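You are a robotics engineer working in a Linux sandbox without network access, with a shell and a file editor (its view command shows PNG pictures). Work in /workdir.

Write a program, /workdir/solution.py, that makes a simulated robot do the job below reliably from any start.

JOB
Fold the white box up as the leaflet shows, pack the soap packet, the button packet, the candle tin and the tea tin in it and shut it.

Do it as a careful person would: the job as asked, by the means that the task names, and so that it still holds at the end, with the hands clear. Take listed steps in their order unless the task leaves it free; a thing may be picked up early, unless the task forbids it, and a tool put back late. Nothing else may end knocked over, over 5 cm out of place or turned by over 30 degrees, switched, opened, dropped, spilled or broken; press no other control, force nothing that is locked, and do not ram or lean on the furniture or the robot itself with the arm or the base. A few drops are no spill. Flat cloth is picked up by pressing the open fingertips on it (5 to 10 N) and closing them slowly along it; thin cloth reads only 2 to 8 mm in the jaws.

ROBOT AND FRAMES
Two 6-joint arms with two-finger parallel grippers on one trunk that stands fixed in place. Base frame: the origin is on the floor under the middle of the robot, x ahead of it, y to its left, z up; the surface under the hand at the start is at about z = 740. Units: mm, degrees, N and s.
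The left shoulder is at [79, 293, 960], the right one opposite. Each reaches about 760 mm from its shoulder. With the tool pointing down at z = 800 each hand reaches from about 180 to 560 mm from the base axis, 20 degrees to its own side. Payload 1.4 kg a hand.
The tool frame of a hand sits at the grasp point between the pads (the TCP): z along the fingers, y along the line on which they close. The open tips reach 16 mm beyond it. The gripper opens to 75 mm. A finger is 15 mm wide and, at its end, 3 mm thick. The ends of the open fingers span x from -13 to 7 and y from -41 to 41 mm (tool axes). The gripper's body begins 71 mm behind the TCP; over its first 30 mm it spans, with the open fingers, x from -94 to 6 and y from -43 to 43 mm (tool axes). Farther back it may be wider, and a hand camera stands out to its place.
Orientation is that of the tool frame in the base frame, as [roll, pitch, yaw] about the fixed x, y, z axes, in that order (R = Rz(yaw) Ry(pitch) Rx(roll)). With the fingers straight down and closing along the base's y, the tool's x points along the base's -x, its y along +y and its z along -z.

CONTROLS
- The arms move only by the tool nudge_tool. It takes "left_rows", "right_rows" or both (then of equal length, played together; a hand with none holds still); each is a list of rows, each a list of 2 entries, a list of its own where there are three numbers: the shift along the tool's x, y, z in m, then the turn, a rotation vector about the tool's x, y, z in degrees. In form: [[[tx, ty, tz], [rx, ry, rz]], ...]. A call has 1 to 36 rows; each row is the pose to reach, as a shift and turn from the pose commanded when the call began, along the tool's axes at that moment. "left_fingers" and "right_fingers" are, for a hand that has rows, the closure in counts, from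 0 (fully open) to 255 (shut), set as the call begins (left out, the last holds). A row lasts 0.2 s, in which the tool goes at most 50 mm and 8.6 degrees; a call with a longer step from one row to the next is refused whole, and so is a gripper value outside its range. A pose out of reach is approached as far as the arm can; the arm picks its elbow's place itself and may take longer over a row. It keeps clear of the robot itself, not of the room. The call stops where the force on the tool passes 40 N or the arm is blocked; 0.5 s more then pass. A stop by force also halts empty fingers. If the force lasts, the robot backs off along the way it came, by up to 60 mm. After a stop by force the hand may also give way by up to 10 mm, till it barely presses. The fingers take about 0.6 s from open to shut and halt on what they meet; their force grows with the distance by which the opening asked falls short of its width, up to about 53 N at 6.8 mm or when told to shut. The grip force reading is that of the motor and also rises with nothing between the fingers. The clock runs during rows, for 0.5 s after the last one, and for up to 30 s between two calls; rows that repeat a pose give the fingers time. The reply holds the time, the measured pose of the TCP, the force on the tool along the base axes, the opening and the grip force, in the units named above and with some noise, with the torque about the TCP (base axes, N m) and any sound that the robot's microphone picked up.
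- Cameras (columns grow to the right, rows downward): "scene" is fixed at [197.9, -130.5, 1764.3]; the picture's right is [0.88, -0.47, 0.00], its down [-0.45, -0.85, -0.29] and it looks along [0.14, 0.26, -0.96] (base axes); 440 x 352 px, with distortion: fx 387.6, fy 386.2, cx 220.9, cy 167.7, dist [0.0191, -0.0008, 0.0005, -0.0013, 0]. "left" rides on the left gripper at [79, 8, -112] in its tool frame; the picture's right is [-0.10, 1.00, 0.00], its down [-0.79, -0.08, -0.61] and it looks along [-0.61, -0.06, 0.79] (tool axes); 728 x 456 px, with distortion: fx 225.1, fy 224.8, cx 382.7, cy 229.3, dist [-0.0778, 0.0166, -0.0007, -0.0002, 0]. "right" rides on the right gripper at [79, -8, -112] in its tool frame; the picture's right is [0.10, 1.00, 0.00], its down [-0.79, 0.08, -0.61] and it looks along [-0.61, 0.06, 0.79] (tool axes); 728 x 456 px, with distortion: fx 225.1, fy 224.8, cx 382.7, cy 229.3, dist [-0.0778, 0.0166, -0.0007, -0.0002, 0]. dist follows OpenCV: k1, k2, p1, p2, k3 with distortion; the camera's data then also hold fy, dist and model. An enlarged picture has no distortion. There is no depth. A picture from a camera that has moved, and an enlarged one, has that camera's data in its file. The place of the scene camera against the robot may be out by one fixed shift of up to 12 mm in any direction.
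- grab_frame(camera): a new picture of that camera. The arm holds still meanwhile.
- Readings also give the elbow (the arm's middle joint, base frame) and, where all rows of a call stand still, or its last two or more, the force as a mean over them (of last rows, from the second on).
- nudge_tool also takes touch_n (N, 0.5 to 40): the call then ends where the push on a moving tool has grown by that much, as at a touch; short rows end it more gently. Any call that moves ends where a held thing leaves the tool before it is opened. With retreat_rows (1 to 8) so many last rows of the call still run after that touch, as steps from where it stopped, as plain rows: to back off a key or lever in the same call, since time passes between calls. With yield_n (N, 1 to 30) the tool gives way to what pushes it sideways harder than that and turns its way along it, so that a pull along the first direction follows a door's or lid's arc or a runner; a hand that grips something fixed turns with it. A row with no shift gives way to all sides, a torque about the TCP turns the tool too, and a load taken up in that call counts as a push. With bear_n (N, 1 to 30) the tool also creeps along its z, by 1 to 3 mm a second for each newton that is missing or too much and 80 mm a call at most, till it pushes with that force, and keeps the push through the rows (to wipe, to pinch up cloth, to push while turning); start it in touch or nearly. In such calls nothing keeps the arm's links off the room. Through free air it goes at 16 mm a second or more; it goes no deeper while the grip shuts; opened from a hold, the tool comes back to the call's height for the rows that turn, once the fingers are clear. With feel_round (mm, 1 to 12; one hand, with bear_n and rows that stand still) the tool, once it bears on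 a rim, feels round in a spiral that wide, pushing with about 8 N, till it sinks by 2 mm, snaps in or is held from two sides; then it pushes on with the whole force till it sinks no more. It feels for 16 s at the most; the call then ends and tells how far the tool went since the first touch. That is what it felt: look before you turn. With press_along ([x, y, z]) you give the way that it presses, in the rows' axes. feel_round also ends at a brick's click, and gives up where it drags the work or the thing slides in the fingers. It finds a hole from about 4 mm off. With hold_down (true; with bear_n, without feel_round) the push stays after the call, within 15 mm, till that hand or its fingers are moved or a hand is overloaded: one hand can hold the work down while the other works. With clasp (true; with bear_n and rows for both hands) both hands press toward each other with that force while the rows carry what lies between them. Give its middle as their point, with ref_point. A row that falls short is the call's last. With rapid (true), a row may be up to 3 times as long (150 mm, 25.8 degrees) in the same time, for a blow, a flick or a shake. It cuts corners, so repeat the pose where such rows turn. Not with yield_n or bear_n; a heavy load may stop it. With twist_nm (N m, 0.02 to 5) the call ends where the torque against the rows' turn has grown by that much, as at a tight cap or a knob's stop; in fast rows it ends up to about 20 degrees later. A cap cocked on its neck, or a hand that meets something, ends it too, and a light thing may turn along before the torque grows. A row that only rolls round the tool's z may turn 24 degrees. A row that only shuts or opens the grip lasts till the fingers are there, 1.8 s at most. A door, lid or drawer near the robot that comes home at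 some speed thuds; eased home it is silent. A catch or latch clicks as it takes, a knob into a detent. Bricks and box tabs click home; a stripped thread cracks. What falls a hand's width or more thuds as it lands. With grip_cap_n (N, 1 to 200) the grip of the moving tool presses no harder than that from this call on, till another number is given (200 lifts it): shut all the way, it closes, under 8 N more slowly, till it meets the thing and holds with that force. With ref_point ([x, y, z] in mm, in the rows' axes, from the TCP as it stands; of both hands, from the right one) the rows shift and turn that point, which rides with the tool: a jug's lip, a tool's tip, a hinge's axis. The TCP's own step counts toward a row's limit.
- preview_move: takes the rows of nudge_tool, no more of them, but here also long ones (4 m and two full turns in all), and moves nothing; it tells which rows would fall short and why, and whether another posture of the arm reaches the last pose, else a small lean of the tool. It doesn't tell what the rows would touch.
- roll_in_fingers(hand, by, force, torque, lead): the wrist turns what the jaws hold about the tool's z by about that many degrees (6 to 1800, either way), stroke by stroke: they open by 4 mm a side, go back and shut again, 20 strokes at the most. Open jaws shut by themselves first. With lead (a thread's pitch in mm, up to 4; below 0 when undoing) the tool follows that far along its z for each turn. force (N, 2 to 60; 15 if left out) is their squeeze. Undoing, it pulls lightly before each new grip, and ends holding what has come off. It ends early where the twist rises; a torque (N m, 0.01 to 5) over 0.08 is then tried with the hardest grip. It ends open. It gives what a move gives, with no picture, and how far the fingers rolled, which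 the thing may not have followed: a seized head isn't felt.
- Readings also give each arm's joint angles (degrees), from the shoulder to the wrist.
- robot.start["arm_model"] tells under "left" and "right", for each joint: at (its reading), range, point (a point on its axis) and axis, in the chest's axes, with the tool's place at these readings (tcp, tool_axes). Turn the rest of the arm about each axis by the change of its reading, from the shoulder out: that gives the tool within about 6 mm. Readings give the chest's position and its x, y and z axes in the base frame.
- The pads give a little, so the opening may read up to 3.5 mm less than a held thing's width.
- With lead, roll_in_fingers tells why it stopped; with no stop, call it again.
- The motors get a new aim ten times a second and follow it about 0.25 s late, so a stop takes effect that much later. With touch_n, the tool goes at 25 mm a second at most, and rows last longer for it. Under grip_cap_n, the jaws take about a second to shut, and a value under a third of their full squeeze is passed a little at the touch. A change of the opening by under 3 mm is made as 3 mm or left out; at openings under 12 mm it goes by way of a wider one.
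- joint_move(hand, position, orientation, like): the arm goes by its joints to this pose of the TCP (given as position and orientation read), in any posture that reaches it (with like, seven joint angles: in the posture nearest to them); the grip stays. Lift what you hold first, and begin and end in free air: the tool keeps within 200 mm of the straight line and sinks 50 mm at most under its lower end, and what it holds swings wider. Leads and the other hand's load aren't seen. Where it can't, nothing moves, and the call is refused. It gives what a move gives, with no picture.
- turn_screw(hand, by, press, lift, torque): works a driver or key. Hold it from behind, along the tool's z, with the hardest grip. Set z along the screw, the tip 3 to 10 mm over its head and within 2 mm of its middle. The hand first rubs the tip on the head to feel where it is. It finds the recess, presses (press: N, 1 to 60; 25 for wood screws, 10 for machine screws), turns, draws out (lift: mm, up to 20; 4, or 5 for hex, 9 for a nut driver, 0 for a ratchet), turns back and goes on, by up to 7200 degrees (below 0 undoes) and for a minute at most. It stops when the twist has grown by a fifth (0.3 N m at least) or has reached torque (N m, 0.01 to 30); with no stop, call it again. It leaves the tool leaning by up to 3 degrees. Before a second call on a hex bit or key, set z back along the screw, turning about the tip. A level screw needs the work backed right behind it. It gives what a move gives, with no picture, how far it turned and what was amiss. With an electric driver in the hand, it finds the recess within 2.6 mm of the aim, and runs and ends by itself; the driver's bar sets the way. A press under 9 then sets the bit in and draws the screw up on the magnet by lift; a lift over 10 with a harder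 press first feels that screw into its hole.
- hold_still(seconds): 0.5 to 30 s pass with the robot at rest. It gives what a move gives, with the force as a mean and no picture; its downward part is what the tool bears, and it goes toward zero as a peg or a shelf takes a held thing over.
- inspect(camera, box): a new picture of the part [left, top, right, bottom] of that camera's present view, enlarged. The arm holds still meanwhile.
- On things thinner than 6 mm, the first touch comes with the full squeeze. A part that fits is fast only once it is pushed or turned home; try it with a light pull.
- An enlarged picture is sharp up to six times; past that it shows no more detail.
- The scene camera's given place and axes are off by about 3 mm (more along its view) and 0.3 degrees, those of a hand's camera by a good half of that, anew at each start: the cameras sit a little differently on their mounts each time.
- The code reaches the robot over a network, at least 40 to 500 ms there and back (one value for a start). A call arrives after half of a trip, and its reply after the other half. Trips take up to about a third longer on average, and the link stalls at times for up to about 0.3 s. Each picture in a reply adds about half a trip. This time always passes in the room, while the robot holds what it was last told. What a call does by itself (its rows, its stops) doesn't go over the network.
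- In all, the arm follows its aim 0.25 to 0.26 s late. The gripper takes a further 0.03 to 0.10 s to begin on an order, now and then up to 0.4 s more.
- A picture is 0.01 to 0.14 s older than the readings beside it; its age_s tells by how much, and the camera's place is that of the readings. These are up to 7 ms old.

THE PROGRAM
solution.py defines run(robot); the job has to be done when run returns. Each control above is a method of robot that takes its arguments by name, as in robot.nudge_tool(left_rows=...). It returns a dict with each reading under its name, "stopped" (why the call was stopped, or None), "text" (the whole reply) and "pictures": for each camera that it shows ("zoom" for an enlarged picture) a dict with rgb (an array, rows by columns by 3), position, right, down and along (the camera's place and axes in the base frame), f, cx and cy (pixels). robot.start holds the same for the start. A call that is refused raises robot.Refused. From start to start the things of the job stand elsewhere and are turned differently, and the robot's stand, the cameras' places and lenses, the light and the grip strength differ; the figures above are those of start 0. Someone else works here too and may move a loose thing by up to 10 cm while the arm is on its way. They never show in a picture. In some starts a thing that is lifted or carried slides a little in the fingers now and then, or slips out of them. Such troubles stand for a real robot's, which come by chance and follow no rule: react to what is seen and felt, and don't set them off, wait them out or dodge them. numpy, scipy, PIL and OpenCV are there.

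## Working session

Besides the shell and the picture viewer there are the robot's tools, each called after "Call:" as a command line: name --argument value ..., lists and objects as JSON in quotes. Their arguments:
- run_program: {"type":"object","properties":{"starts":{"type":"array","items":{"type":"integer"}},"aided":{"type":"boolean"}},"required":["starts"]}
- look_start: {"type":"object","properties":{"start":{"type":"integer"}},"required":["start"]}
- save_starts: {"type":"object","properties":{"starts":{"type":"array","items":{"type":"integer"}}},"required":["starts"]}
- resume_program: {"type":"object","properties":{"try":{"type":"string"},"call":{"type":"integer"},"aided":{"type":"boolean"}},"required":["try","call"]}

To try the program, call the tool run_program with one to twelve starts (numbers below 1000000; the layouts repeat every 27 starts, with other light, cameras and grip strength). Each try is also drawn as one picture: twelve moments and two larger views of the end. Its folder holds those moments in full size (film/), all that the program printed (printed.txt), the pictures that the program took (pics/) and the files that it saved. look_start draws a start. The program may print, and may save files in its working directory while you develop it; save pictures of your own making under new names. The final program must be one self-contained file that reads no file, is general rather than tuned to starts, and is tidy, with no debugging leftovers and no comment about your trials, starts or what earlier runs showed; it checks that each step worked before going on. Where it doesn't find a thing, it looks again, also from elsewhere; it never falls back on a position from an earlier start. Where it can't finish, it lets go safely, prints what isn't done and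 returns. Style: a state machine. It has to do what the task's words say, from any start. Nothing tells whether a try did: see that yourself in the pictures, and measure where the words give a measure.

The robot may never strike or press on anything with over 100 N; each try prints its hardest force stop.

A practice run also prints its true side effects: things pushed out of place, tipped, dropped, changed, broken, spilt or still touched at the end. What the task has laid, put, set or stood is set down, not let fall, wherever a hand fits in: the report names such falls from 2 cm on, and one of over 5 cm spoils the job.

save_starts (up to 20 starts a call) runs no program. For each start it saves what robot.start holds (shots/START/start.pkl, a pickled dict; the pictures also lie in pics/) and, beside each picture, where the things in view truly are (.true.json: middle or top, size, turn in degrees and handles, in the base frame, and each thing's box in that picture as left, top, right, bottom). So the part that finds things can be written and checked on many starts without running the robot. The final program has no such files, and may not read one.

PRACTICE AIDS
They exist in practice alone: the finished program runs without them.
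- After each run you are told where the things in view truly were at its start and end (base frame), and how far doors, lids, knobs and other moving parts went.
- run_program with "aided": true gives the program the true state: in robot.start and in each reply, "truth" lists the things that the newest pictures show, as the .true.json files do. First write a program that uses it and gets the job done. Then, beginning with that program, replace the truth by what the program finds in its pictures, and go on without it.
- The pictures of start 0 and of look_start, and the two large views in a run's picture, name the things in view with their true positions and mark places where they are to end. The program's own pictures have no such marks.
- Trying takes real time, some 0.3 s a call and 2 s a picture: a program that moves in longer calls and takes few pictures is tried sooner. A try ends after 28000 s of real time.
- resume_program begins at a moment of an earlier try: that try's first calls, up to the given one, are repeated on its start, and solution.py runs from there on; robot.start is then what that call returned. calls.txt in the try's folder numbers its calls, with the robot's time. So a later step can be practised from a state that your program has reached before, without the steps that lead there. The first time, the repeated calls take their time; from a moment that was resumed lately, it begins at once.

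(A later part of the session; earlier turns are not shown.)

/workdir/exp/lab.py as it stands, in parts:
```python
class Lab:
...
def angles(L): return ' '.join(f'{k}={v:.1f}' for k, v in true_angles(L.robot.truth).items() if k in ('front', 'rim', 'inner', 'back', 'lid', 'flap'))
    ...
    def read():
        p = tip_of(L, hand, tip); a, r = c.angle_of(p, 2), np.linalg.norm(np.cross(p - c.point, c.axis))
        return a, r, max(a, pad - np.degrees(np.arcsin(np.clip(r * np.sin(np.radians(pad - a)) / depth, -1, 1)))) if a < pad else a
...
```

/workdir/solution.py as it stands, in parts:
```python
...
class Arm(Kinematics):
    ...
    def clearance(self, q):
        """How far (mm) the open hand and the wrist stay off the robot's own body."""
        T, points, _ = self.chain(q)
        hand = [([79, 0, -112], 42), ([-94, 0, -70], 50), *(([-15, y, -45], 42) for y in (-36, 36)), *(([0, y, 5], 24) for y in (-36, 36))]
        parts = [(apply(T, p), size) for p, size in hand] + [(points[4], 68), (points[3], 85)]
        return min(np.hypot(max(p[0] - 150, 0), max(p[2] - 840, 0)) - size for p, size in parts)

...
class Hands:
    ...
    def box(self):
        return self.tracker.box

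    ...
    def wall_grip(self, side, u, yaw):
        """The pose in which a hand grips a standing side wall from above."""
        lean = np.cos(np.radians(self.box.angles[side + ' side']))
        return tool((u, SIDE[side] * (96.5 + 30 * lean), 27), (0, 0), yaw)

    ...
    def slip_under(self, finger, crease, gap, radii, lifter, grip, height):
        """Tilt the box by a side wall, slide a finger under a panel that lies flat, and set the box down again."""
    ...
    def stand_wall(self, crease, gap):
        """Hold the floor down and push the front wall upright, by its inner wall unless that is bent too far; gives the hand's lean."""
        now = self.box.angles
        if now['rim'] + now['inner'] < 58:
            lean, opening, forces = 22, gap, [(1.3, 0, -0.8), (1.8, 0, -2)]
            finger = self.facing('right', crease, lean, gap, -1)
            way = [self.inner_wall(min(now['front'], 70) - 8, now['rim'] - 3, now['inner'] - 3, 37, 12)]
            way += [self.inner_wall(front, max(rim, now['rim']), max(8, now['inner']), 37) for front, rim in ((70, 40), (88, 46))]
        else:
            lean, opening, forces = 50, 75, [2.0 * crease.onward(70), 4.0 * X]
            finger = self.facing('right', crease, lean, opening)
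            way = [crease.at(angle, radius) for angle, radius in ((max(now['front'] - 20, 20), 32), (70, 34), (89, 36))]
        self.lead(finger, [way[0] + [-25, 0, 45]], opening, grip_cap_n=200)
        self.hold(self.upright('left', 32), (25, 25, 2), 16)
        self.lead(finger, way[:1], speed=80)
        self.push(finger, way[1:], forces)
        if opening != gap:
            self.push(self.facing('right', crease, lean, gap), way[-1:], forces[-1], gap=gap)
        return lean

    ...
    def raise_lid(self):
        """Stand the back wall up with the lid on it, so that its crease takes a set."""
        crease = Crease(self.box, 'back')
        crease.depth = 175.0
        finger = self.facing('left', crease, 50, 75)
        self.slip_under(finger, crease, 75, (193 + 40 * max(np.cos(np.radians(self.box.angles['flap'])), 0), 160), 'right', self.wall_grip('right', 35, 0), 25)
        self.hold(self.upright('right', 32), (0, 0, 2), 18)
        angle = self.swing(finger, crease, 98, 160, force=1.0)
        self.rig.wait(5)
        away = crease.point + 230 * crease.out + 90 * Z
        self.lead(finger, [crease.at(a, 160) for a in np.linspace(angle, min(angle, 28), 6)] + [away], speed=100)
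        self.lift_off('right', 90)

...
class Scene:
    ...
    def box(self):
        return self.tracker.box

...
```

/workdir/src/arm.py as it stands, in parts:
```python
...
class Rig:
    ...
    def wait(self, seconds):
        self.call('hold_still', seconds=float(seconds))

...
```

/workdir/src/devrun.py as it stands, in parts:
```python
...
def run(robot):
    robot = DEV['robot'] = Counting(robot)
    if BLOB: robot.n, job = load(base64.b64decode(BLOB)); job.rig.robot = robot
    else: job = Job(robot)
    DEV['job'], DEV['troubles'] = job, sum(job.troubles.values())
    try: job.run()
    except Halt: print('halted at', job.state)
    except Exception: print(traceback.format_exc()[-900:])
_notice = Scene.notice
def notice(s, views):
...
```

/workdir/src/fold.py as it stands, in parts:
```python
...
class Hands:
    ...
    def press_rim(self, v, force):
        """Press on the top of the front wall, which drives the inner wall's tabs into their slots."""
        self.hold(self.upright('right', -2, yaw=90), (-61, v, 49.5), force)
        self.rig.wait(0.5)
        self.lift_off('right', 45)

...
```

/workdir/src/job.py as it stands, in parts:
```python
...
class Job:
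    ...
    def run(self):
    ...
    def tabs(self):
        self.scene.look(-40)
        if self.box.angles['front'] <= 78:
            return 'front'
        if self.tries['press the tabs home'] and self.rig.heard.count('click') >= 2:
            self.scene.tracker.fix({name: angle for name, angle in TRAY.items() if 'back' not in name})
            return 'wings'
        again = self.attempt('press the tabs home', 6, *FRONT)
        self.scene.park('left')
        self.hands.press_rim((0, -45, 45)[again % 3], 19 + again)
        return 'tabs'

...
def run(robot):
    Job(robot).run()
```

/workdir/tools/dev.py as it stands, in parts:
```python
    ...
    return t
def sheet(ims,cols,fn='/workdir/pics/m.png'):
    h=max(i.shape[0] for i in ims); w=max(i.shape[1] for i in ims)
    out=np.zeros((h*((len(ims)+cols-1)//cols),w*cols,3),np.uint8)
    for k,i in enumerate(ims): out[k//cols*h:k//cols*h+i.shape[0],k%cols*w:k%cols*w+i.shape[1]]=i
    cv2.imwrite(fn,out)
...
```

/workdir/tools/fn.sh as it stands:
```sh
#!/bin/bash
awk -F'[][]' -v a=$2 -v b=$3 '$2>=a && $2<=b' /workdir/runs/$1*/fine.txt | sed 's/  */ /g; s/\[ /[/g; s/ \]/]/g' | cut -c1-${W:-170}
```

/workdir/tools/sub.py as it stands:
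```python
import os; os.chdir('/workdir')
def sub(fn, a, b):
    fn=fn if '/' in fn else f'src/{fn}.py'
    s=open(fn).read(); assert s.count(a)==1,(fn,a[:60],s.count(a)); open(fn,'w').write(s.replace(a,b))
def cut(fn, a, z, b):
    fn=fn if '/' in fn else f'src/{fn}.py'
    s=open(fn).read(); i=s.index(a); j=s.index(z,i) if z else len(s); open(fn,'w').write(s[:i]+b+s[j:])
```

```bash
cd /workdir; cat tools/build.py; head -5 src/geom.py; python3 - <<'EOF'
import ast,re
s=open('solution.py').read(); t=ast.parse(s)
names=set()
for n in ast.walk(t):
    if isinstance(n,(ast.FunctionDef,ast.ClassDef)): names.add(n.name)
for n in t.body:
    if isinstance(n,ast.Assign):
        for x in ast.walk(n.targets[0]):
            if isinstance(x,ast.Name): names.add(x.id)
print([n for n in names if len(re.findall(r'\b'+n+r'\b',s))<2])
for f in ast.walk(t):
    if isinstance(f,ast.FunctionDef):
        st={x.id for x in ast.walk(f) if isinstance(x,ast.Name) and isinstance(x.ctx,ast.Store)}|{a.arg for a in f.args.args}
        ld={x.id for x in ast.walk(f) if isinstance(x,ast.Name) and isinstance(x.ctx,ast.Load)}
        if st-ld-{'_','self'}: print(f.name,st-ld-{'_','self'})
EOF
awk 'length>132{print FILENAME":"FNR": "length}' src/{geom,model,view,arm,track,find,fold,scene,job}.py
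```

```text
# build.py [dev] [until=STATE] [mark=FILE] [troubles=N]
import sys,base64
o=dict(a.partition('=')[::2] for a in sys.argv[1:])
rd=lambda n: open(f'/workdir/src/{n}.py').read()
s=''.join(rd(n) for n in 'geom model view arm track find fold scene job'.split())
if o:
    s+=rd('devrig')+rd('devrun')+f"UNTIL={o.get('until')!r}\nTROUBLES={int(o.get('troubles',99))}\nBLOB={base64.b64encode(open(o['mark'],'rb').read()).decode() if 'mark' in o else None!r}\n"
open('/workdir/solution.py','w').write(s); compile(s,'solution.py','exec'); print(len(s.splitlines()),'lines')
from collections import Counter
from itertools import product

import numpy as np
import cv2
[]
src/arm.py:87: 139
src/fold.py:149: 134
src/fold.py:325: 136
src/fold.py:378: 133
src/fold.py:407: 159
src/scene.py:79: 135
src/job.py:14: 136
src/job.py:16: 134
src/job.py:112: 133
src/job.py:231: 133
```

```bash
cd /workdir; cat src/track.py | sed -n 1,172p
```

```text
# ---------------------------------------------------------------- following the box

ANCESTORS = np.array([[crease in lineage(name) for crease in CREASES] for name in PANELS])


class Tracker:
    """Fits the box, the arms' errors and the cameras' mounts to pictures, and keeps how sure each of them is.

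    The state's parts: the box's shift and turn, its creases, and each arm's joint offsets, camera mount and base.
    """
    PLACE, FOLDS = slice(0, 6), slice(6, 20)
    JOINTS = {'left': slice(20, 26), 'right': slice(26, 32)}
    MOUNT = {'left': slice(32, 38), 'right': slice(38, 44)}
    BASE = {'left': slice(44, 50), 'right': slice(50, 56)}
    SIZE = 56
    PLAY = np.array([0.05, 0.05, 0.05, 0.1, 0.1, 0.1])    # degrees of backlash, anew in every picture

    def __init__(self, rig):
        self.rig, self.box, self.tints = rig, None, {}      # tints: the table's colour in each camera
        self.mounts = {hand: np.eye(4) for hand in HANDS}
        mount, joints, base = [1.3, 1.3, 1.3, 0.15, 0.15, 0.15], [1, 1, 1.5, 2.5, 2.5, 2.5], [8, 4, 3, 0.6, 0.8, 0.01]
        self.spread = np.diag(np.r_[40, 40, 0.3, 0.01, 0.01, 10, np.full(len(CREASES), 0.01), joints, joints,
                                    mount, mount, base, base] ** 2)
        self.fixed = set()                                  # creases that are locked in place

    def doubt(self, shift, spin, folds):
        """The box may have slid or turned, and its creases may have moved, by about so much."""
        self.spread[[0, 1, 5], [0, 1, 5]] += np.array([shift, shift, spin]) ** 2
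        for name, degrees in folds.items():
            k = self.FOLDS.start + CREASES.index(name)
            self.spread[k, k] += degrees ** 2

    def fix(self, angles):
        """Some creases are locked at these angles from now on."""
        self.box, self.fixed = self.box.folded(angles), self.fixed | set(angles)
        for name in angles:
            k = self.FOLDS.start + CREASES.index(name)
            self.spread[k, :] = self.spread[:, k] = 0.0
            self.spread[k, k] = 0.5

    def view(self, hand, picture):
        """The picture that a hand's camera has just taken, with the arms masked out."""
        view, own = View(picture), self.rig.arms[hand]
        view.hand, view.q, view.on_hand = hand, own.q + own.slack, inverse(own.reading) @ view.told
        self.seat(view)
        view.hide(own.place, gripper_parts(own.gap), 2.5)
        other = self.rig.arms[OTHER[hand]]
        view.hide(other.place, gripper_parts(other.gap) + bracket_parts(), 5.0)
        joints = other.true_chain(other.q)[1]
        for a, b in ((1, 2), (2, 3), (3, 4)):
            for p in np.linspace(joints[a], joints[b], 6):
                view.hide(pose(p), [42.0 * CUBE], 0.0)
        return view

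    def seat(self, view, play=0.0):
        """Give a view its camera's true pose."""
        tool, view.joints, view.axes = self.rig.arms[view.hand].true_chain(view.q + play)
        view.place = tool @ view.on_hand @ self.mounts[view.hand]

    def save(self):
        return self.box, self.spread.copy(), dict(self.mounts), [(arm.offsets, arm.base) for arm in self.rig.arms.values()]

    def restore(self, saved):
        self.box, self.spread, self.mounts = saved[0], saved[1].copy(), dict(saved[2])
        for arm, errors in zip(self.rig.arms.values(), saved[3]):
            arm.offsets, arm.base = errors

    def step(self, d):
        angles = {name: self.box.angles[name] + change for name, change in zip(CREASES, d[self.FOLDS])}
        self.box = Box(moved(self.box.place, d[self.PLACE]), angles)
        for hand, arm in self.rig.arms.items():
            arm.offsets = arm.offsets + d[self.JOINTS[hand]]
            shift, spin = d[self.BASE[hand]].reshape(2, 3)
            arm.base = pose(shift) @ about(arm.points[0], spin) @ arm.base
            self.mounts[hand] = self.mounts[hand] @ moved(np.eye(4), d[self.MOUNT[hand]])

    def slopes(self, edges):
        """The edges' errors, and how they change with the state and with the joints' play."""
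        view = edges.view
        points, errors, gradient = edges.errors(self.box)

        def turning(centres, axes):
            return np.radians(np.einsum('nki,ki->nk', np.cross(points[:, None] - centres, gradient[:, None]), axes))

        J = np.zeros((len(errors), self.SIZE))
        J[:, self.PLACE] = np.c_[gradient, turning(self.box.place[None, :3, 3], np.eye(3))]
        frames = self.box.frames()
        centres = np.array([apply(frames[name], [*PANELS[name][1], CARD / 2]) for name in CREASES])
        axes = np.array([frames[name][:3, :3] @ PANELS[name][2] for name in CREASES])
        J[:, self.FOLDS] = turning(centres, axes) * ANCESTORS[EDGE_INDEX[edges.index[edges.found]]]
        J[:, self.MOUNT[view.hand]] = -np.c_[gradient @ view.place[:3, :3], turning(view.eye[None], view.place[:3, :3].T)]
        J[:, self.JOINTS[view.hand]] = play = -turning(view.joints, view.axes)
        J[:, self.BASE[view.hand]] = -np.c_[gradient, turning(view.joints[:1], np.eye(3))]
        return errors, J, play

    def fit(self, views, reaches, apparent=None):
        """Bring the state to what the views show. Gives the share of the expected edges that were found in place.

        apparent: the box as each view seems to show it, where that is far from what the state would have it show.
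        """
        size = self.SIZE + 6 * len(views)
        prior = np.diag(np.r_[np.zeros(self.SIZE), np.tile(self.PLAY ** -2, len(views))])
        prior[:self.SIZE, :self.SIZE] = np.linalg.inv(self.spread)
        total = np.zeros(size)
        plays = total[self.SIZE:].reshape(-1, 6)
        for view in views:
            self.seat(view)
        for reach in reaches:
            matches = [Edges(box, view).match(reach) for view, box in zip(views, apparent or [self.box] * len(views))]
            for scale in [40.0, 20.0, 10.0] * bool(apparent) + [0.3 * reach] * 3:
                H, g, fitting = prior.copy(), prior @ total, 0
                for k, edges in enumerate(matches):
                    errors, J, play = self.slopes(edges)
                    J = np.c_[J, np.zeros((len(J), 6 * k)), play, np.zeros((len(J), 6 * (len(views) - k - 1)))]
                    weight = 1 / (1 + (errors / scale) ** 2) ** 2 / (0.2 + 0.3 * reach) ** 2
                    H += J.T @ (J * weight[:, None])
                    g += J.T @ (weight * errors)
                    fitting += (np.abs(errors) < 1.3).sum()
                d = -np.linalg.solve(H, g)
                total += d
                self.step(d)
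                for view, play in zip(views, plays):
                    self.seat(view, play)
            apparent = None
        self.spread = np.linalg.inv(H)[:self.SIZE, :self.SIZE]
        return fitting / max(sum(edges.expected.sum() for edges in matches), 40)

    def search_place(self, views, steps, step, without):
        """Try the box at so many steps (mm) to each side, and turned a little, and keep the best place."""
        shifts = step * np.arange(-steps, steps + 1)
        spins = 0.45 * step * np.arange(-(steps // 2), steps // 2 + 1)
        middle = self.box.point(50, 0)
        motions = np.array([pose([x, y, 0]) @ spun for spun in [about(middle, spin * Z) for spin in spins]
                            for x in shifts for y in shifts])
        scores = sum(Edges(self.box, view, without).scores(motions, 0.55 * step, 3) for view in views)
        self.box = Box(motions[np.argmax(scores)] @ self.box.place, self.box.angles)

    def search_folds(self, views, choice, without):
        """Try each set of angles, and keep the best; among equals, the nearest to the present one."""
        def merit(angles):
            box, change = self.box.folded(angles), sum(abs(angle - self.box.angles[name]) for name, angle in angles.items())
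            cover = sum(view.cover(box, without, -np.diff(self.tints[view.hand])) for view in views)
            edges = sum(Edges(box, view, without).scores(np.eye(4)[None], 1.2)[0] for view in views if len(choice) < 80)
            return 0.015 * cover + edges - 0.01 * change

        self.box = self.box.folded(max(choice, key=merit))

    def follow(self, views, choices, far=False):
        """Find the box again after it was handled. Each of the choices lists the angles that some creases may have."""
        def beyond(names):
            return [panel for panel in PANELS if set(lineage(panel)) & names]

        for view in views:
            self.seat(view)
        names = [{name for angles in choice for name in angles} for choice in choices]
        handled = left = set().union(*names)
        if far:
            self.search_place(views, 14, 8.0, beyond(left))
        self.search_place(views, 7, 3.0, beyond(left))
        for choice, settled in zip(choices, names):
            left = left - settled
            self.search_folds(views, choice, beyond(left))
        loose = {name for name, angle in self.box.angles.items() if name in handled or abs(angle) > 3} - self.fixed
        self.doubt(15.0, 6.0, {name: 3.0 if name in loose else 0.2 for name in CREASES})
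        return self.fit(views, (5, 3, 2))


def span(ranges, step=3.0):
    """All sets of angles within the given ranges of some creases."""
    return [dict(zip(ranges, angles)) for angles in product(*(np.arange(low, high + 1, step) for low, high in ranges.values()))]
```

```bash
cd /workdir; cat > /tmp/e6.py <<'EOF'
exec(open('tools/sub.py').read())
sub('geom', "from collections import Counter\n", '''"""Fold the white box up as its leaflet shows, pack the four things in it, and shut it.

Job, at the end of this file, is the state machine. It rests on:
  Box      the blank's panels and creases, at any angles
  Rig      both arms: moves in true poses, and pushes by commanding beyond what the soft joints touch
  Tracker  fits the box, and the arms' own errors, to the pictures of the hands' cameras
  Hands    the ways to slide the box, to start and fold its creases, and to shut it
  Scene    looks at the box and the things, and finds ways through the air
  Porter   picks the things up and sets them down
Units are mm, degrees, N and s.
"""
from collections import Counter
''')
sub('arm', """        hand = [([79, 0, -112], 42), ([-94, 0, -70], 50), *(([-15, y, -45], 42) for y in (-36, 36)), *(([0, y, 5], 24) for y in (-36, 36))]
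""", """        hand = [([79, 0, -112], 42), ([-94, 0, -70], 50)]
        hand += [([x, y, z], size) for x, z, size in ((-15, -45, 42), (0, 5, 24)) for y in (-36, 36)]
""")
sub('fold', """        self.slip_under(finger, crease, 75, (193 + 40 * max(np.cos(np.radians(self.box.angles['flap'])), 0), 160), 'right', self.wall_grip('right', 35, 0), 25)
""", """        beyond_flap = 193 + 40 * max(np.cos(np.radians(self.box.angles['flap'])), 0)
        self.slip_under(finger, crease, 75, (beyond_flap, 160), 'right', self.wall_grip('right', 35, 0), 25)
""")
sub('fold', """Hold the floor down and push the front wall upright, by its inner wall unless that is bent too far; gives the hand's lean.""",
 """Hold the floor and push the front wall up, by its inner wall unless that is bent too far; gives the hand's lean.""")
EOF
python3 /tmp/e6.py; python3 tools/dry.py 5:120 2>&1 | tail -4; python3 tools/build.py; mkdir -p old; cp solution.py old/final_073.py
```

```text
5:120 E0 82.0 765s 3 [1, 1, 1, 1]
     ears/fold_front_ear/round_ear hands 18
     pack/pack_one/put/fly left room 3
     shut/shut hands 3
1994 lines
```

Call:
run_program --starts '[200,201,202,203,204,205]' --aided false

```text
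start 200: the program ran to its end; ended at 1217 s after 1232 calls; force stops 0; side effects: none; picture: runs/073_start200/film.png
truly, at the start (base frame, mm): white box middle [354.0, 82.0, 741.0], turned -94.0 degrees; soap packet middle [357.0, 322.0, 749.0], turned -113.0 degrees; white box inside top [356.0, 82.0, 743.0], turned -94.0 degrees; button packet middle [339.0, -147.0, 749.0], turned -120.0 degrees; candle tin middle [482.0, 325.0, 750.0], turned -21.0 degrees; tea tin middle [267.0, -274.0, 750.0], turned 163.0 degrees; white box right front ear middle [252.0, -32.0, 741.0], turned to -0.0 degrees (shut 90.0, open 0.0); white box right side middle [346.0, -38.0, 741.0], turned to 0.0 degrees (shut 90.0, open 0.0); white box left front ear middle [267.0, 208.0, 741.0], turned to -0.0 degrees (shut 90.0, open 0.0); white box front wall middle [262.0, 88.0, 741.0], turned to -0.0 degrees (shut 90.0, open 0.0); white box wall top middle [235.0, 89.0, 741.0], turned to -0.0 degrees (shut 90.0, open 0.0); white box inner wall middle [208.0, 91.0, 741.0], turned to -0.0 degrees (shut 90.0, open 0.0); white box left side middle [362.0, 202.0, 741.0], turned to 0.0 degrees (shut 90.0, open 0.0); white box right back ear middle [438.0, -44.0, 741.0], turned to 0.0 degrees (shut 90.0, open 0.0); white box left back ear middle [454.0, 195.0, 741.0], turned to 0.0 degrees (shut 90.0, open 0.0); white box back wall middle [447.0, 76.0, 741.0], turned to -0.0 degrees (shut 90.0, open 0.0)
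truly, at the end (base frame, mm): white box inside top [326.0, -62.0, 743.0], turned -2.0 degrees; white box wall top middle [324.0, -130.0, 789.0], turned to 88.8 degrees (shut 90.0, open 0.0); white box front wall middle [324.0, -133.0, 765.0], turned to 89.4 degrees (shut 90.0, open 0.0); white box inner wall middle [324.0, -126.0, 766.0], turned to 90.3 degrees (shut 90.0, open 0.0); white box lid flap middle [324.0, -122.0, 770.0], turned to 87.0 degrees (shut 90.0, open 0.0); white box left front ear middle [256.0, -128.0, 765.0], turned to 89.6 degrees (shut 90.0, open 0.0); white box lid middle [326.0, -57.0, 789.0], turned to 92.6 degrees (shut 90.0, open 0.0); orange t-shirt middle [432.0, -481.0, 766.0], its own corners (two of the hem, then the upper outer ends) [[451.0, -481.0, 741.0], [395.0, -442.0, 741.0], [360.0, -419.0, 745.0], [522.0, -519.0, 741.0]], the middle of its top edge [382.0, -377.0, 741.0], 24% lying open; white box right side middle [423.0, -67.0, 765.0], turned to 89.5 degrees (shut 90.0, open 0.0); white box left lid wing middle [235.0, -57.0, 771.0], turned to 92.0 degrees (shut 90.0, open 0.0); white box left side middle [229.0, -61.0, 765.0], turned to 89.2 degrees (shut 90.0, open 0.0); white box back wall middle [328.0, 6.0, 765.0], turned to 87.3 degrees (shut 90.0, open 0.0); white box left back ear middle [258.0, 4.0, 765.0], turned to 89.4 degrees (shut 90.0, open 0.0); white box leaflet middle [739.0, 132.0, 873.0], turned -81.0 degrees
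truly, parts that move: white box right front ear turns from 90 (shut) to 0 (open) degrees: -0 at the start, -1.2 to 146.5 on the way, 89.6 at the end; white box right side turns from 90 (shut) to 0 (open) degrees: 0 at the start, 0 to 134.8 on the way, 89.5 at the end; white box left front ear turns from 90 (shut) to 0 (open) degrees: -0 at the start, -2 to 145.2 on the way, 89.6 at the end; white box front wall turns from 90 (shut) to 0 (open) degrees: -0 at the start, -0 to 95.8 on the way, 89.4 at the end; white box wall top turns from 90 (shut) to 0 (open) degrees: -0 at the start, -0 to 97.7 on the way, 88.8 at the end; white box inner wall turns from 90 (shut) to 0 (open) degrees: -0 at the start, -0 to 108.1 on the way, 90.3 at the end; white box left side turns from 90 (shut) to 0 (open) degrees: 0 at the start, 0 to 135.3 on the way, 89.2 at the end; white box right back ear turns from 90 (shut) to 0 (open) degrees: 0 at the start, -1.1 to 160.9 on the way, 89.4 at the end
Trouble while trying to fold the sides up: the soap packet is no longer under the hand
Trouble while trying to pack the things: the tea tin does not come down
The box is folded, packed and shut.

start 201: the program ran to its end; ended at 1270 s after 1214 calls; force stops 0; side effects: none; picture: runs/073_start201/film.png
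truly, at the start (base frame, mm): white box middle [409.0, 58.0, 741.0], turned -81.0 degrees; soap packet middle [463.0, 287.0, 749.0], turned 23.0 degrees; white box inside top [410.0, 58.0, 743.0], turned -81.0 degrees; button packet middle [571.0, -102.0, 749.0], turned -170.0 degrees; candle tin middle [335.0, 251.0, 750.0], turned -169.0 degrees; tea tin middle [451.0, -159.0, 750.0], turned 64.0 degrees; white box right front ear middle [334.0, -76.0, 741.0], turned to -0.0 degrees (shut 90.0, open 0.0); white box right side middle [428.0, -61.0, 741.0], turned to 0.0 degrees (shut 90.0, open 0.0); white box wall top middle [290.0, 39.0, 741.0], turned to -0.0 degrees (shut 90.0, open 0.0); white box front wall middle [317.0, 43.0, 741.0], turned to -0.0 degrees (shut 90.0, open 0.0); white box inner wall middle [264.0, 35.0, 741.0], turned to -0.0 degrees (shut 90.0, open 0.0); white box right back ear middle [519.0, -46.0, 741.0], turned to 0.0 degrees (shut 90.0, open 0.0); white box back wall middle [500.0, 73.0, 741.0], turned to -0.0 degrees (shut 90.0, open 0.0); white box left front ear middle [296.0, 161.0, 741.0], turned to -0.0 degrees (shut 90.0, open 0.0); white box right lid wing middle [607.0, -21.0, 741.0], turned to 0.0 degrees (shut 90.0, open 0.0); white box left side middle [389.0, 177.0, 741.0], turned to 0.0 degrees (shut 90.0, open 0.0)
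truly, at the end (base frame, mm): white box middle [331.0, -62.0, 741.0], turned 0.0 degrees; white box wall top middle [331.0, -128.0, 789.0], turned to 83.4 degrees (shut 90.0, open 0.0); white box front wall middle [331.0, -131.0, 765.0], turned to 89.4 degrees (shut 90.0, open 0.0); white box inner wall middle [331.0, -124.0, 766.0], turned to 95.9 degrees (shut 90.0, open 0.0); white box lid flap middle [331.0, -120.0, 770.0], turned to 87.3 degrees (shut 90.0, open 0.0); white box left front ear middle [264.0, -128.0, 765.0], turned to 89.6 degrees (shut 90.0, open 0.0); white box lid middle [331.0, -55.0, 789.0], turned to 92.1 degrees (shut 90.0, open 0.0); orange t-shirt middle [482.0, -481.0, 766.0], its own corners (two of the hem, then the upper outer ends) [[501.0, -481.0, 741.0], [445.0, -442.0, 741.0], [410.0, -419.0, 745.0], [572.0, -519.0, 741.0]], the middle of its top edge [432.0, -377.0, 741.0], 24% lying open; white box left lid wing middle [240.0, -58.0, 771.0], turned to 92.8 degrees (shut 90.0, open 0.0); white box left side middle [234.0, -62.0, 765.0], turned to 89.1 degrees (shut 90.0, open 0.0); white box right side middle [428.0, -62.0, 765.0], turned to 90.0 degrees (shut 90.0, open 0.0); white box back wall middle [331.0, 8.0, 765.0], turned to 87.4 degrees (shut 90.0, open 0.0); white box left back ear middle [261.0, 3.0, 765.0], turned to 90.9 degrees (shut 90.0, open 0.0)
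truly, parts that move: white box right front ear turns from 90 (shut) to 0 (open) degrees: -0 at the start, -1.7 to 143.4 on the way, 89.6 at the end; white box right side turns from 90 (shut) to 0 (open) degrees: 0 at the start, 0 to 135.2 on the way, 90 at the end; white box wall top turns from 90 (shut) to 0 (open) degrees: -0 at the start, -0 to 98.8 on the way, 83.4 at the end; white box front wall turns from 90 (shut) to 0 (open) degrees: -0 at the start, -0 to 94.1 on the way, 89.4 at the end; white box inner wall turns from 90 (shut) to 0 (open) degrees: -0 at the start, -0 to 113.9 on the way, 95.9 at the end; white box right back ear turns from 90 (shut) to 0 (open) degrees: 0 at the start, -1.7 to 161.1 on the way, 91 at the end; white box back wall turns from 90 (shut) to 0 (open) degrees: -0 at the start, -0.7 to 90.6 on the way, 87.4 at the end; white box left front ear turns from 90 (shut) to 0 (open) degrees: -0 at the start, -1 to 145 on the way, 89.6 at the end
Trouble while trying to find the flat box: the flat box is not in sight
Trouble while trying to pack the things: the tea tin has moved
The box is folded, packed and shut.

start 202: the program ran to its end; ended at 1425 s after 1140 calls; force stops 0; side effects: none; picture: runs/073_start202/film.png
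truly, at the start (base frame, mm): white box middle [315.0, 58.0, 741.0], turned -97.0 degrees; soap packet middle [317.0, 259.0, 749.0], turned -173.0 degrees; white box inside top [317.0, 58.0, 743.0], turned -97.0 degrees; button packet middle [367.0, -141.0, 749.0], turned 151.0 degrees; candle tin middle [369.0, 386.0, 750.0], turned 140.0 degrees; tea tin middle [243.0, -160.0, 750.0], turned 132.0 degrees; white box right side middle [300.0, -61.0, 741.0], turned to 0.0 degrees (shut 90.0, open 0.0); white box right front ear middle [206.0, -49.0, 741.0], turned to -0.0 degrees (shut 90.0, open 0.0); white box front wall middle [223.0, 70.0, 741.0], turned to -0.0 degrees (shut 90.0, open 0.0); white box right back ear middle [391.0, -72.0, 741.0], turned to 0.0 degrees (shut 90.0, open 0.0); white box wall top middle [196.0, 73.0, 741.0], turned to -0.0 degrees (shut 90.0, open 0.0); white box inner wall middle [170.0, 77.0, 741.0], turned to -0.0 degrees (shut 90.0, open 0.0); white box back wall middle [407.0, 47.0, 741.0], turned to -0.0 degrees (shut 90.0, open 0.0); white box left front ear middle [236.0, 189.0, 741.0], turned to -0.0 degrees (shut 90.0, open 0.0); white box left side middle [330.0, 178.0, 741.0], turned to 0.0 degrees (shut 90.0, open 0.0); white box right lid wing middle [483.0, -74.0, 741.0], turned to 0.0 degrees (shut 90.0, open 0.0)
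truly, at the end (base frame, mm): white box inside top [319.0, -59.0, 743.0], turned -2.0 degrees; white box wall top middle [317.0, -127.0, 789.0], turned to 87.5 degrees (shut 90.0, open 0.0); white box front wall middle [317.0, -130.0, 765.0], turned to 89.4 degrees (shut 90.0, open 0.0); white box inner wall middle [317.0, -123.0, 766.0], turned to 91.6 degrees (shut 90.0, open 0.0); white box lid flap middle [317.0, -119.0, 770.0], turned to 87.0 degrees (shut 90.0, open 0.0); white box left front ear middle [249.0, -125.0, 765.0], turned to 89.6 degrees (shut 90.0, open 0.0); orange t-shirt middle [382.0, -481.0, 766.0], its own corners (two of the hem, then the upper outer ends) [[401.0, -481.0, 741.0], [345.0, -442.0, 741.0], [310.0, -419.0, 745.0], [472.0, -519.0, 741.0]], the middle of its top edge [332.0, -377.0, 741.0], 24% lying open; white box lid middle [319.0, -54.0, 789.0], turned to 92.5 degrees (shut 90.0, open 0.0); white box right side middle [415.0, -64.0, 765.0], turned to 89.6 degrees (shut 90.0, open 0.0); white box left lid wing middle [227.0, -54.0, 771.0], turned to 91.3 degrees (shut 90.0, open 0.0); white box left side middle [222.0, -58.0, 765.0], turned to 89.2 degrees (shut 90.0, open 0.0); white box back wall middle [321.0, 9.0, 765.0], turned to 87.3 degrees (shut 90.0, open 0.0); white box left back ear middle [251.0, 7.0, 765.0], turned to 89.4 degrees (shut 90.0, open 0.0)
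truly, parts that move: white box right side turns from 90 (shut) to 0 (open) degrees: 0 at the start, 0 to 135.1 on the way, 89.6 at the end; white box right front ear turns from 90 (shut) to 0 (open) degrees: -0 at the start, -1.6 to 145.1 on the way, 89.6 at the end; white box front wall turns from 90 (shut) to 0 (open) degrees: -0 at the start, -0 to 96.2 on the way, 89.4 at the end; white box right back ear turns from 90 (shut) to 0 (open) degrees: 0 at the start, -1.6 to 161.5 on the way, 89.4 at the end; white box wall top turns from 90 (shut) to 0 (open) degrees: -0 at the start, -0.1 to 97.5 on the way, 87.5 at the end; white box inner wall turns from 90 (shut) to 0 (open) degrees: -0 at the start, -0 to 109.6 on the way, 91.6 at the end; white box back wall turns from 90 (shut) to 0 (open) degrees: -0 at the start, -0.8 to 90.5 on the way, 87.3 at the end; white box left front ear turns from 90 (shut) to 0 (open) degrees: -0 at the start, -0.8 to 145.3 on the way, 89.6 at the end
The box is folded, packed and shut.

start 203: the program ran to its end; ended at 1495 s after 1119 calls; force stops 0; side effects: none; picture: runs/073_start203/film.png
truly, at the start (base frame, mm): white box middle [404.0, 59.0, 741.0], turned -112.0 degrees; soap packet middle [585.0, 285.0, 749.0], turned -16.0 degrees; white box inside top [406.0, 58.0, 743.0], turned -112.0 degrees; button packet middle [385.0, -161.0, 749.0], turned -69.0 degrees; candle tin middle [394.0, 429.0, 750.0], turned 135.0 degrees; tea tin middle [418.0, -257.0, 750.0], turned -58.0 degrees; white box right side middle [359.0, -53.0, 741.0], turned to 0.0 degrees (shut 90.0, open 0.0); white box right front ear middle [271.0, -17.0, 741.0], turned to -0.0 degrees (shut 90.0, open 0.0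); white box right back ear middle [444.0, -87.0, 741.0], turned to 0.0 degrees (shut 90.0, open 0.0); white box inner wall middle [269.0, 114.0, 741.0], turned to -0.0 degrees (shut 90.0, open 0.0); white box wall top middle [294.0, 104.0, 741.0], turned to -0.0 degrees (shut 90.0, open 0.0); white box left front ear middle [362.0, 206.0, 741.0], turned to -0.0 degrees (shut 90.0, open 0.0); white box front wall middle [319.0, 94.0, 741.0], turned to -0.0 degrees (shut 90.0, open 0.0); white box back wall middle [490.0, 24.0, 741.0], turned to -0.0 degrees (shut 90.0, open 0.0); white box right lid wing middle [532.0, -112.0, 741.0], turned to 0.0 degrees (shut 90.0, open 0.0); white box left side middle [450.0, 170.0, 741.0], turned to 0.0 degrees (shut 90.0, open 0.0)
truly, at the end (base frame, mm): white box middle [341.0, -57.0, 741.0], turned -1.0 degrees; white box inside top [341.0, -55.0, 743.0], turned -1.0 degrees; white box wall top middle [340.0, -123.0, 789.0], turned to 89.0 degrees (shut 90.0, open 0.0); white box front wall middle [340.0, -126.0, 765.0], turned to 89.4 degrees (shut 90.0, open 0.0); white box inner wall middle [340.0, -119.0, 766.0], turned to 90.1 degrees (shut 90.0, open 0.0); white box lid flap middle [340.0, -115.0, 769.0], turned to 86.9 degrees (shut 90.0, open 0.0); white box left front ear middle [272.0, -122.0, 765.0], turned to 89.6 degrees (shut 90.0, open 0.0); white box lid middle [341.0, -50.0, 789.0], turned to 92.6 degrees (shut 90.0, open 0.0); white box left lid wing middle [249.0, -52.0, 771.0], turned to 90.6 degrees (shut 90.0, open 0.0); white box left side middle [244.0, -56.0, 765.0], turned to 89.2 degrees (shut 90.0, open 0.0); white box right side middle [437.0, -58.0, 765.0], turned to 89.4 degrees (shut 90.0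, open 0.0); white box back wall middle [342.0, 13.0, 765.0], turned to 87.3 degrees (shut 90.0, open 0.0); orange t-shirt middle [531.0, -481.0, 766.0], its own corners (two of the hem, then the upper outer ends) [[551.0, -481.0, 741.0], [495.0, -443.0, 741.0], [460.0, -419.0, 745.0], [622.0, -519.0, 741.0]], the middle of its top edge [482.0, -377.0, 741.0], 24% lying open; white box left back ear middle [271.0, 10.0, 765.0], turned to 89.4 degrees (shut 90.0, open 0.0)
truly, parts that move: white box right side turns from 90 (shut) to 0 (open) degrees: 0 at the start, 0 to 135.3 on the way, 89.4 at the end; white box right front ear turns from 90 (shut) to 0 (open) degrees: -0 at the start, -2 to 144.7 on the way, 89.6 at the end; white box right back ear turns from 90 (shut) to 0 (open) degrees: 0 at the start, -1.9 to 160.5 on the way, 89.4 at the end; white box inner wall turns from 90 (shut) to 0 (open) degrees: -0 at the start, -0 to 109.4 on the way, 90.1 at the end; white box wall top turns from 90 (shut) to 0 (open) degrees: -0 at the start, -0 to 97.9 on the way, 89 at the end; white box left front ear turns from 90 (shut) to 0 (open) degrees: -0 at the start, -1 to 145.6 on the way, 89.6 at the end; white box front wall turns from 90 (shut) to 0 (open) degrees: -0 at the start, -0 to 95.4 on the way, 89.4 at the end; white box back wall turns from 90 (shut) to 0 (open) degrees: -0 at the start, -0.7 to 90.6 on the way, 87.3 at the end
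The box is folded, packed and shut.

start 204: the program ran to its end; ended at 1570 s after 1142 calls; force stops 0; side effects: none; picture: runs/073_start204/film.png
truly, at the start (base frame, mm): white box middle [381.0, 0.0, 741.0], turned -88.0 degrees; soap packet middle [276.0, 214.0, 749.0], turned -37.0 degrees; white box inside top [383.0, 0.0, 743.0], turned -88.0 degrees; button packet middle [330.0, -209.0, 749.0], turned 109.0 degrees; candle tin middle [496.0, 213.0, 750.0], turned 119.0 degrees; tea tin middle [511.0, -285.0, 750.0], turned -165.0 degrees; white box right front ear middle [290.0, -123.0, 741.0], turned to -0.0 degrees (shut 90.0, open 0.0); white box left side middle [378.0, 120.0, 741.0], turned to 0.0 degrees (shut 90.0, open 0.0); white box right side middle [385.0, -120.0, 741.0], turned to 0.0 degrees (shut 90.0, open 0.0); white box left front ear middle [283.0, 117.0, 741.0], turned to -0.0 degrees (shut 90.0, open 0.0); white box left back ear middle [470.0, 123.0, 741.0], turned to 0.0 degrees (shut 90.0, open 0.0); white box front wall middle [289.0, -3.0, 741.0], turned to -0.0 degrees (shut 90.0, open 0.0); white box wall top middle [262.0, -4.0, 741.0], turned to -0.0 degrees (shut 90.0, open 0.0); white box inner wall middle [235.0, -4.0, 741.0], turned to -0.0 degrees (shut 90.0, open 0.0); white box right back ear middle [477.0, -117.0, 741.0], turned to 0.0 degrees (shut 90.0, open 0.0); white box back wall middle [474.0, 3.0, 741.0], turned to -0.0 degrees (shut 90.0, open 0.0)
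truly, at the end (base frame, mm): white box inside top [320.0, -57.0, 743.0], turned 1.0 degrees; white box wall top middle [321.0, -125.0, 789.0], turned to 88.9 degrees (shut 90.0, open 0.0); white box front wall middle [321.0, -129.0, 765.0], turned to 89.4 degrees (shut 90.0, open 0.0); white box inner wall middle [321.0, -121.0, 766.0], turned to 90.3 degrees (shut 90.0, open 0.0); white box lid flap middle [321.0, -117.0, 770.0], turned to 86.9 degrees (shut 90.0, open 0.0); white box left front ear middle [253.0, -126.0, 765.0], turned to 89.6 degrees (shut 90.0, open 0.0); white box lid middle [320.0, -52.0, 789.0], turned to 92.6 degrees (shut 90.0, open 0.0); white box left lid wing middle [229.0, -56.0, 771.0], turned to 91.3 degrees (shut 90.0, open 0.0); white box left side middle [223.0, -60.0, 765.0], turned to 89.2 degrees (shut 90.0, open 0.0); white box right side middle [417.0, -58.0, 765.0], turned to 89.5 degrees (shut 90.0, open 0.0); white box back wall middle [320.0, 11.0, 765.0], turned to 87.3 degrees (shut 90.0, open 0.0); white box left back ear middle [249.0, 6.0, 765.0], turned to 89.4 degrees (shut 90.0, open 0.0); orange t-shirt middle [481.0, -581.0, 766.0], its own corners (two of the hem, then the upper outer ends) [[501.0, -581.0, 741.0], [445.0, -543.0, 741.0], [410.0, -519.0, 745.0], [572.0, -619.0, 741.0]], the middle of its top edge [432.0, -477.0, 741.0], 24% lying open
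truly, parts that move: white box right front ear turns from 90 (shut) to 0 (open) degrees: -0 at the start, -1.7 to 142.8 on the way, 89.6 at the end; white box left side turns from 90 (shut) to 0 (open) degrees: 0 at the start, 0 to 134.9 on the way, 89.2 at the end; white box right side turns from 90 (shut) to 0 (open) degrees: 0 at the start, 0 to 135.1 on the way, 89.5 at the end; white box left front ear turns from 90 (shut) to 0 (open) degrees: -0 at the start, -1.2 to 144.1 on the way, 89.6 at the end; white box left back ear turns from 90 (shut) to 0 (open) degrees: 0 at the start, -1.2 to 158.9 on the way, 89.4 at the end; white box front wall turns from 90 (shut) to 0 (open) degrees: -0 at the start, -0 to 93.5 on the way, 89.4 at the end; white box wall top turns from 90 (shut) to 0 (open) degrees: -0 at the start, -0 to 97.8 on the way, 88.9 at the end; white box inner wall turns from 90 (shut) to 0 (open) degrees: -0 at the start, -0 to 109.4 on the way, 90.3 at the end
The box is folded, packed and shut.

start 205: the program ran to its end; ended at 1292 s after 1123 calls; force stops 0; side effects: none; picture: runs/073_start205/film.png
truly, at the start (base frame, mm): white box middle [410.0, -14.0, 741.0], turned -90.0 degrees; soap packet middle [286.0, 251.0, 749.0], turned 163.0 degrees; white box inside top [412.0, -14.0, 743.0], turned -90.0 degrees; button packet middle [383.0, -380.0, 749.0], turned -162.0 degrees; candle tin middle [528.0, 280.0, 750.0], turned 177.0 degrees; tea tin middle [344.0, -254.0, 750.0], turned 95.0 degrees; white box left front ear middle [316.0, 106.0, 741.0], turned to -0.0 degrees (shut 90.0, open 0.0); white box left side middle [411.0, 106.0, 741.0], turned to 0.0 degrees (shut 90.0, open 0.0); white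 box front wall middle [318.0, -14.0, 741.0], turned to -0.0 degrees (shut 90.0, open 0.0); white box wall top middle [291.0, -14.0, 741.0], turned to -0.0 degrees (shut 90.0, open 0.0); white box inner wall middle [264.0, -14.0, 741.0], turned to -0.0 degrees (shut 90.0, open 0.0); white box right front ear middle [315.0, -134.0, 741.0], turned to -0.0 degrees (shut 90.0, open 0.0); white box left back ear middle [503.0, 106.0, 741.0], turned to 0.0 degrees (shut 90.0, open 0.0); white box right side middle [410.0, -134.0, 741.0], turned to 0.0 degrees (shut 90.0, open 0.0); white box back wall middle [503.0, -14.0, 741.0], turned to -0.0 degrees (shut 90.0, open 0.0); white box right back ear middle [503.0, -134.0, 741.0], turned to 0.0 degrees (shut 90.0, open 0.0)
truly, at the end (base frame, mm): white box middle [331.0, -57.0, 741.0], turned -2.0 degrees; white box inside top [331.0, -55.0, 743.0], turned -2.0 degrees; white box wall top middle [329.0, -123.0, 789.0], turned to 86.3 degrees (shut 90.0, open 0.0); white box front wall middle [329.0, -126.0, 765.0], turned to 89.4 degrees (shut 90.0, open 0.0); white box inner wall middle [329.0, -119.0, 766.0], turned to 92.8 degrees (shut 90.0, open 0.0); white box lid flap middle [329.0, -115.0, 770.0], turned to 87.1 degrees (shut 90.0, open 0.0); white box left front ear middle [261.0, -121.0, 765.0], turned to 89.6 degrees (shut 90.0, open 0.0); white box lid middle [331.0, -50.0, 789.0], turned to 92.4 degrees (shut 90.0, open 0.0); white box left lid wing middle [239.0, -50.0, 771.0], turned to 90.9 degrees (shut 90.0, open 0.0); white box right side middle [428.0, -60.0, 765.0], turned to 89.4 degrees (shut 90.0, open 0.0); white box left side middle [234.0, -54.0, 765.0], turned to 89.1 degrees (shut 90.0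, open 0.0); white box back wall middle [333.0, 13.0, 765.0], turned to 87.3 degrees (shut 90.0, open 0.0); white box left back ear middle [263.0, 11.0, 765.0], turned to 89.4 degrees (shut 90.0, open 0.0); orange t-shirt middle [482.0, -581.0, 766.0], its own corners (two of the hem, then the upper outer ends) [[501.0, -581.0, 741.0], [445.0, -542.0, 741.0], [410.0, -519.0, 745.0], [572.0, -619.0, 741.0]], the middle of its top edge [432.0, -477.0, 741.0], 24% lying open
truly, parts that move: white box left front ear turns from 90 (shut) to 0 (open) degrees: -0 at the start, -2.1 to 146.9 on the way, 89.6 at the end; white box left side turns from 90 (shut) to 0 (open) degrees: 0 at the start, 0 to 135.4 on the way, 89.1 at the end; white box front wall turns from 90 (shut) to 0 (open) degrees: -0 at the start, -0 to 94.7 on the way, 89.4 at the end; white box wall top turns from 90 (shut) to 0 (open) degrees: -0 at the start, -0 to 97.7 on the way, 86.3 at the end; white box inner wall turns from 90 (shut) to 0 (open) degrees: -0 at the start, -0 to 113.9 on the way, 92.8 at the end; white box right front ear turns from 90 (shut) to 0 (open) degrees: -0 at the start, -1.3 to 143.1 on the way, 89.6 at the end; white box left back ear turns from 90 (shut) to 0 (open) degrees: 0 at the start, -2.1 to 158.9 on the way, 89.4 at the end; white box right side turns from 90 (shut) to 0 (open) degrees: 0 at the start, 0 to 134.9 on the way, 89.4 at the end
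The box is folded, packed and shut.
```

```bash
cd /workdir; cat > tools/packed.py <<'EOF'
# packed.py RUNGLOB... : the last picture of the open, packed tray of each run
import sys,glob,cv2,numpy as np,os
ims=[]
for d in sorted(sum((glob.glob('/workdir/runs/'+a) for a in sys.argv[1:]),[])):
    fs=sorted(glob.glob(d+'/pics/*_right.png'),key=lambda f:int(os.path.basename(f).split('_')[0])); best=None
    for f in fs[::-1][:8]:
        im=cv2.imread(f).astype(np.float32); c=im[110:260,290:480]+3; L=np.log(c); t=np.stack([L[...,2]-L[...,1],L[...,0]-L[...,1]],-1)
        if (np.linalg.norm(t-np.median(t,(0,1)),axis=-1)>0.3).sum()>900: best=f; break
    im=cv2.imread(best or fs[-1])[70:260,270:500].astype(np.float32); im=np.clip(im*235/np.percentile(im,99),0,255).astype(np.uint8)
    im=cv2.resize(im,None,fx=1.5,fy=1.5,interpolation=cv2.INTER_CUBIC); cv2.putText(im,d[-8:]+' '+os.path.basename(best or 'none')[:4],(4,14),0,0.5,(0,255,255),1); ims.append(im)
while len(ims)%3: ims.append(0*ims[0])
cv2.imwrite('/workdir/pics/m.png',np.vstack([np.hstack(ims[i:i+3]) for i in range(0,len(ims),3)]))
EOF
python3 tools/packed.py '073_*'; ls runs/073_start200/pics | grep png | tail -24 | tr '\n' ' '
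```

```text
630_left.png 631_right.png 649_left.png 650_right.png 672_left.png 673_right.png 730_left.png 731_right.png 753_left.png 754_right.png 815_left.png 816_right.png 867_left.png 868_right.png 872_left.png 873_right.png 891_left.png 892_right.png 914_left.png 915_right.png 960_left.png 961_right.png 964_left.png 965_right.png 
```

View /workdir/pics/m.png

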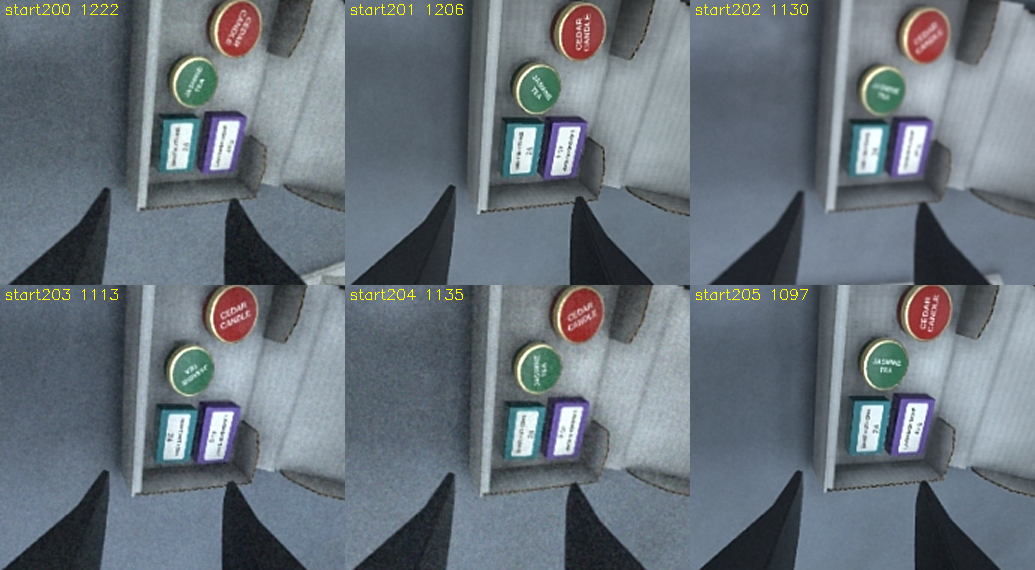

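```bash
cd /workdir; for d in runs/072_* runs/069_* runs/068_*; do r=$(basename $d); n=$(grep "press_rim" $d/log.txt | head -1 | sed 's/\].*//; s/\[//'); [ -n "$n" ] && echo $r $(grep -c press_rim $d/log.txt) $(tools/fn.sh $r $((n-6)) $n | sed 's/ go ([^)]*)//; s/lift.*)//; s/\[[0-9]*\]//; s/g0//; s/[LR][A-Z]*=[0-9]*//g; s/front=[0-9]*//; s/inner=[0-9]*//' | sed '$s/|.*//' | tr '\n' ';'); done
```

```text
072_start45 1 | r [-61.2 0.5 49.7] F [-0.2 -0.2 -2.1] ; rim=84 | r [-61.1 1.3 46.5] F [-0.1 -0. -17.8] ; ;
072_start46 1 | r [-60.9 0.5 50.7] F [-0.1 -0.3 -2.6] ; rim=86 | r [-60.5 1.4 48.2] F [-0.1 -0.2 -18.7] ; rim=88 ;
072_start47 1 | r [-61. -0.1 48.8] F [-0.3 -0.2 -1.8] ; rim=85 | r [-59.8 1. 46.] F [-0.2 -0.1 -17.6] ; rim=87 ;
072_start52 1 | r [-60.6 0.4 50.8] F [-0.4 -0.5 -2.7] ; rim=88 | r [-61. 1.5 48.5] F [-0.2 -0.3 -18.7] ; rim=90 ;
072_start55 1 | r [-61.6 1. 49.5] F [-0.3 -0.3 -2.] ; rim=84 | r [-60.6 2.1 46.6] F [-0.3 -0. -17.7] ; rim=85 ;
072_start66 1 | r [-60.6 0.4 50.6] F [-0.2 -0.6 -3.] ; rim=85 | r [-59.8 2. 46.7] F [-0.4 -0.1 -17.8] ; ;
069_start42 1 | r [-61.9 -0.1 50.3] F [-0.2 -0.4 -2.5] ; rim=86 | r [-61.4 1. 47.2] F [-0.3 -0. -17.9] ; rim=87 ;
069_start43 1 | r [-61.2 -0.4 49.9] F [-0.2 -0.2 -2.1] ; rim=85 | r [-60.4 1. 47.2] F [-0.2 -0. -18.] ; rim=86 ;
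069_start49 1 | r [-61. -0. 50.2] F [-0.3 -0.5 -2.4] ; rim=86 | r [-60. 1.9 47.3] F [-0.3 -0.1 -18.1] ; rim=88 ;
069_start51 1 | r [-62.3 -0.1 50.6] F [-0.2 -0.3 -2.5] ; rim=87 | r [-60.8 1.4 48.1] F [-0.3 -0.1 -18.3] ; rim=90 ;
069_start53 1 | r [-61.6 -0.2 50.] F [-0.2 -0.2 -2.] ; rim=87 | r [-61.5 0.3 47.4] F [-0.2 0. -18.] ; rim=89 ;
069_start65 1 | r [-60.5 0. 50.5] F [-0.4 -0.4 -2.3] ; rim=86 | r [-60.2 1.2 48.] F [-0.3 -0.2 -18.4] ; rim=87 ;
068_start33 1 | r [-60.5 -0.2 50.2] F [-0.4 -0.2 -2.1] ; rim=87 | r [-59.5 1.1 47.2] F [-0.3 -0. -18.] ; rim=89 ;
068_start48 1 | r [-60.5 0.5 49.6] F [-0.3 -0.3 -2.] ; rim=87 | r [-60.1 1.9 47.8] F [-0.3 -0.1 -18.4] ; rim=89 ;
068_start63 1 | r [-60.8 -0.1 50.4] F [-0.3 -0.5 -2.7] ; rim=87 | r [-60.5 1.2 47.8] F [-0.2 -0.1 -18.3] ; rim=90 ;
068_start67 1 | r [-61.5 0.7 50.3] F [-0.2 -0.3 -2.3] ; rim=86 | r [-60.6 1.7 48.2] F [-0.3 -0. -18.4] ; rim=88 ;
068_start77 1 | r [-62.2 0.2 49.9] F [-0.3 -0.3 -2.1] ; rim=85 | r [-60.6 2.1 46.4] F [-0.4 0. -17.6] ; rim=87 ;
```

```bash
cd /workdir; cat > /tmp/e7.py <<'EOF'
exec(open('tools/sub.py').read())
sub('fold', """(-61, v, 49.5), force)
        self.rig.wait(0.5)""", """(-61, v, 49.5), force)
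        self.rig.wait(4)""")
sub('job', "[again % 3], 19 + again)", "[again % 3], 22 + again / 2)")
sub('devrun', "    try: job.run()\n", """    try:
        job.run()
        for _ in range(3): job.rig.wait(30)
""")
EOF
python3 /tmp/e7.py; python3 tools/build.py dev
```

```text
2129 lines
```

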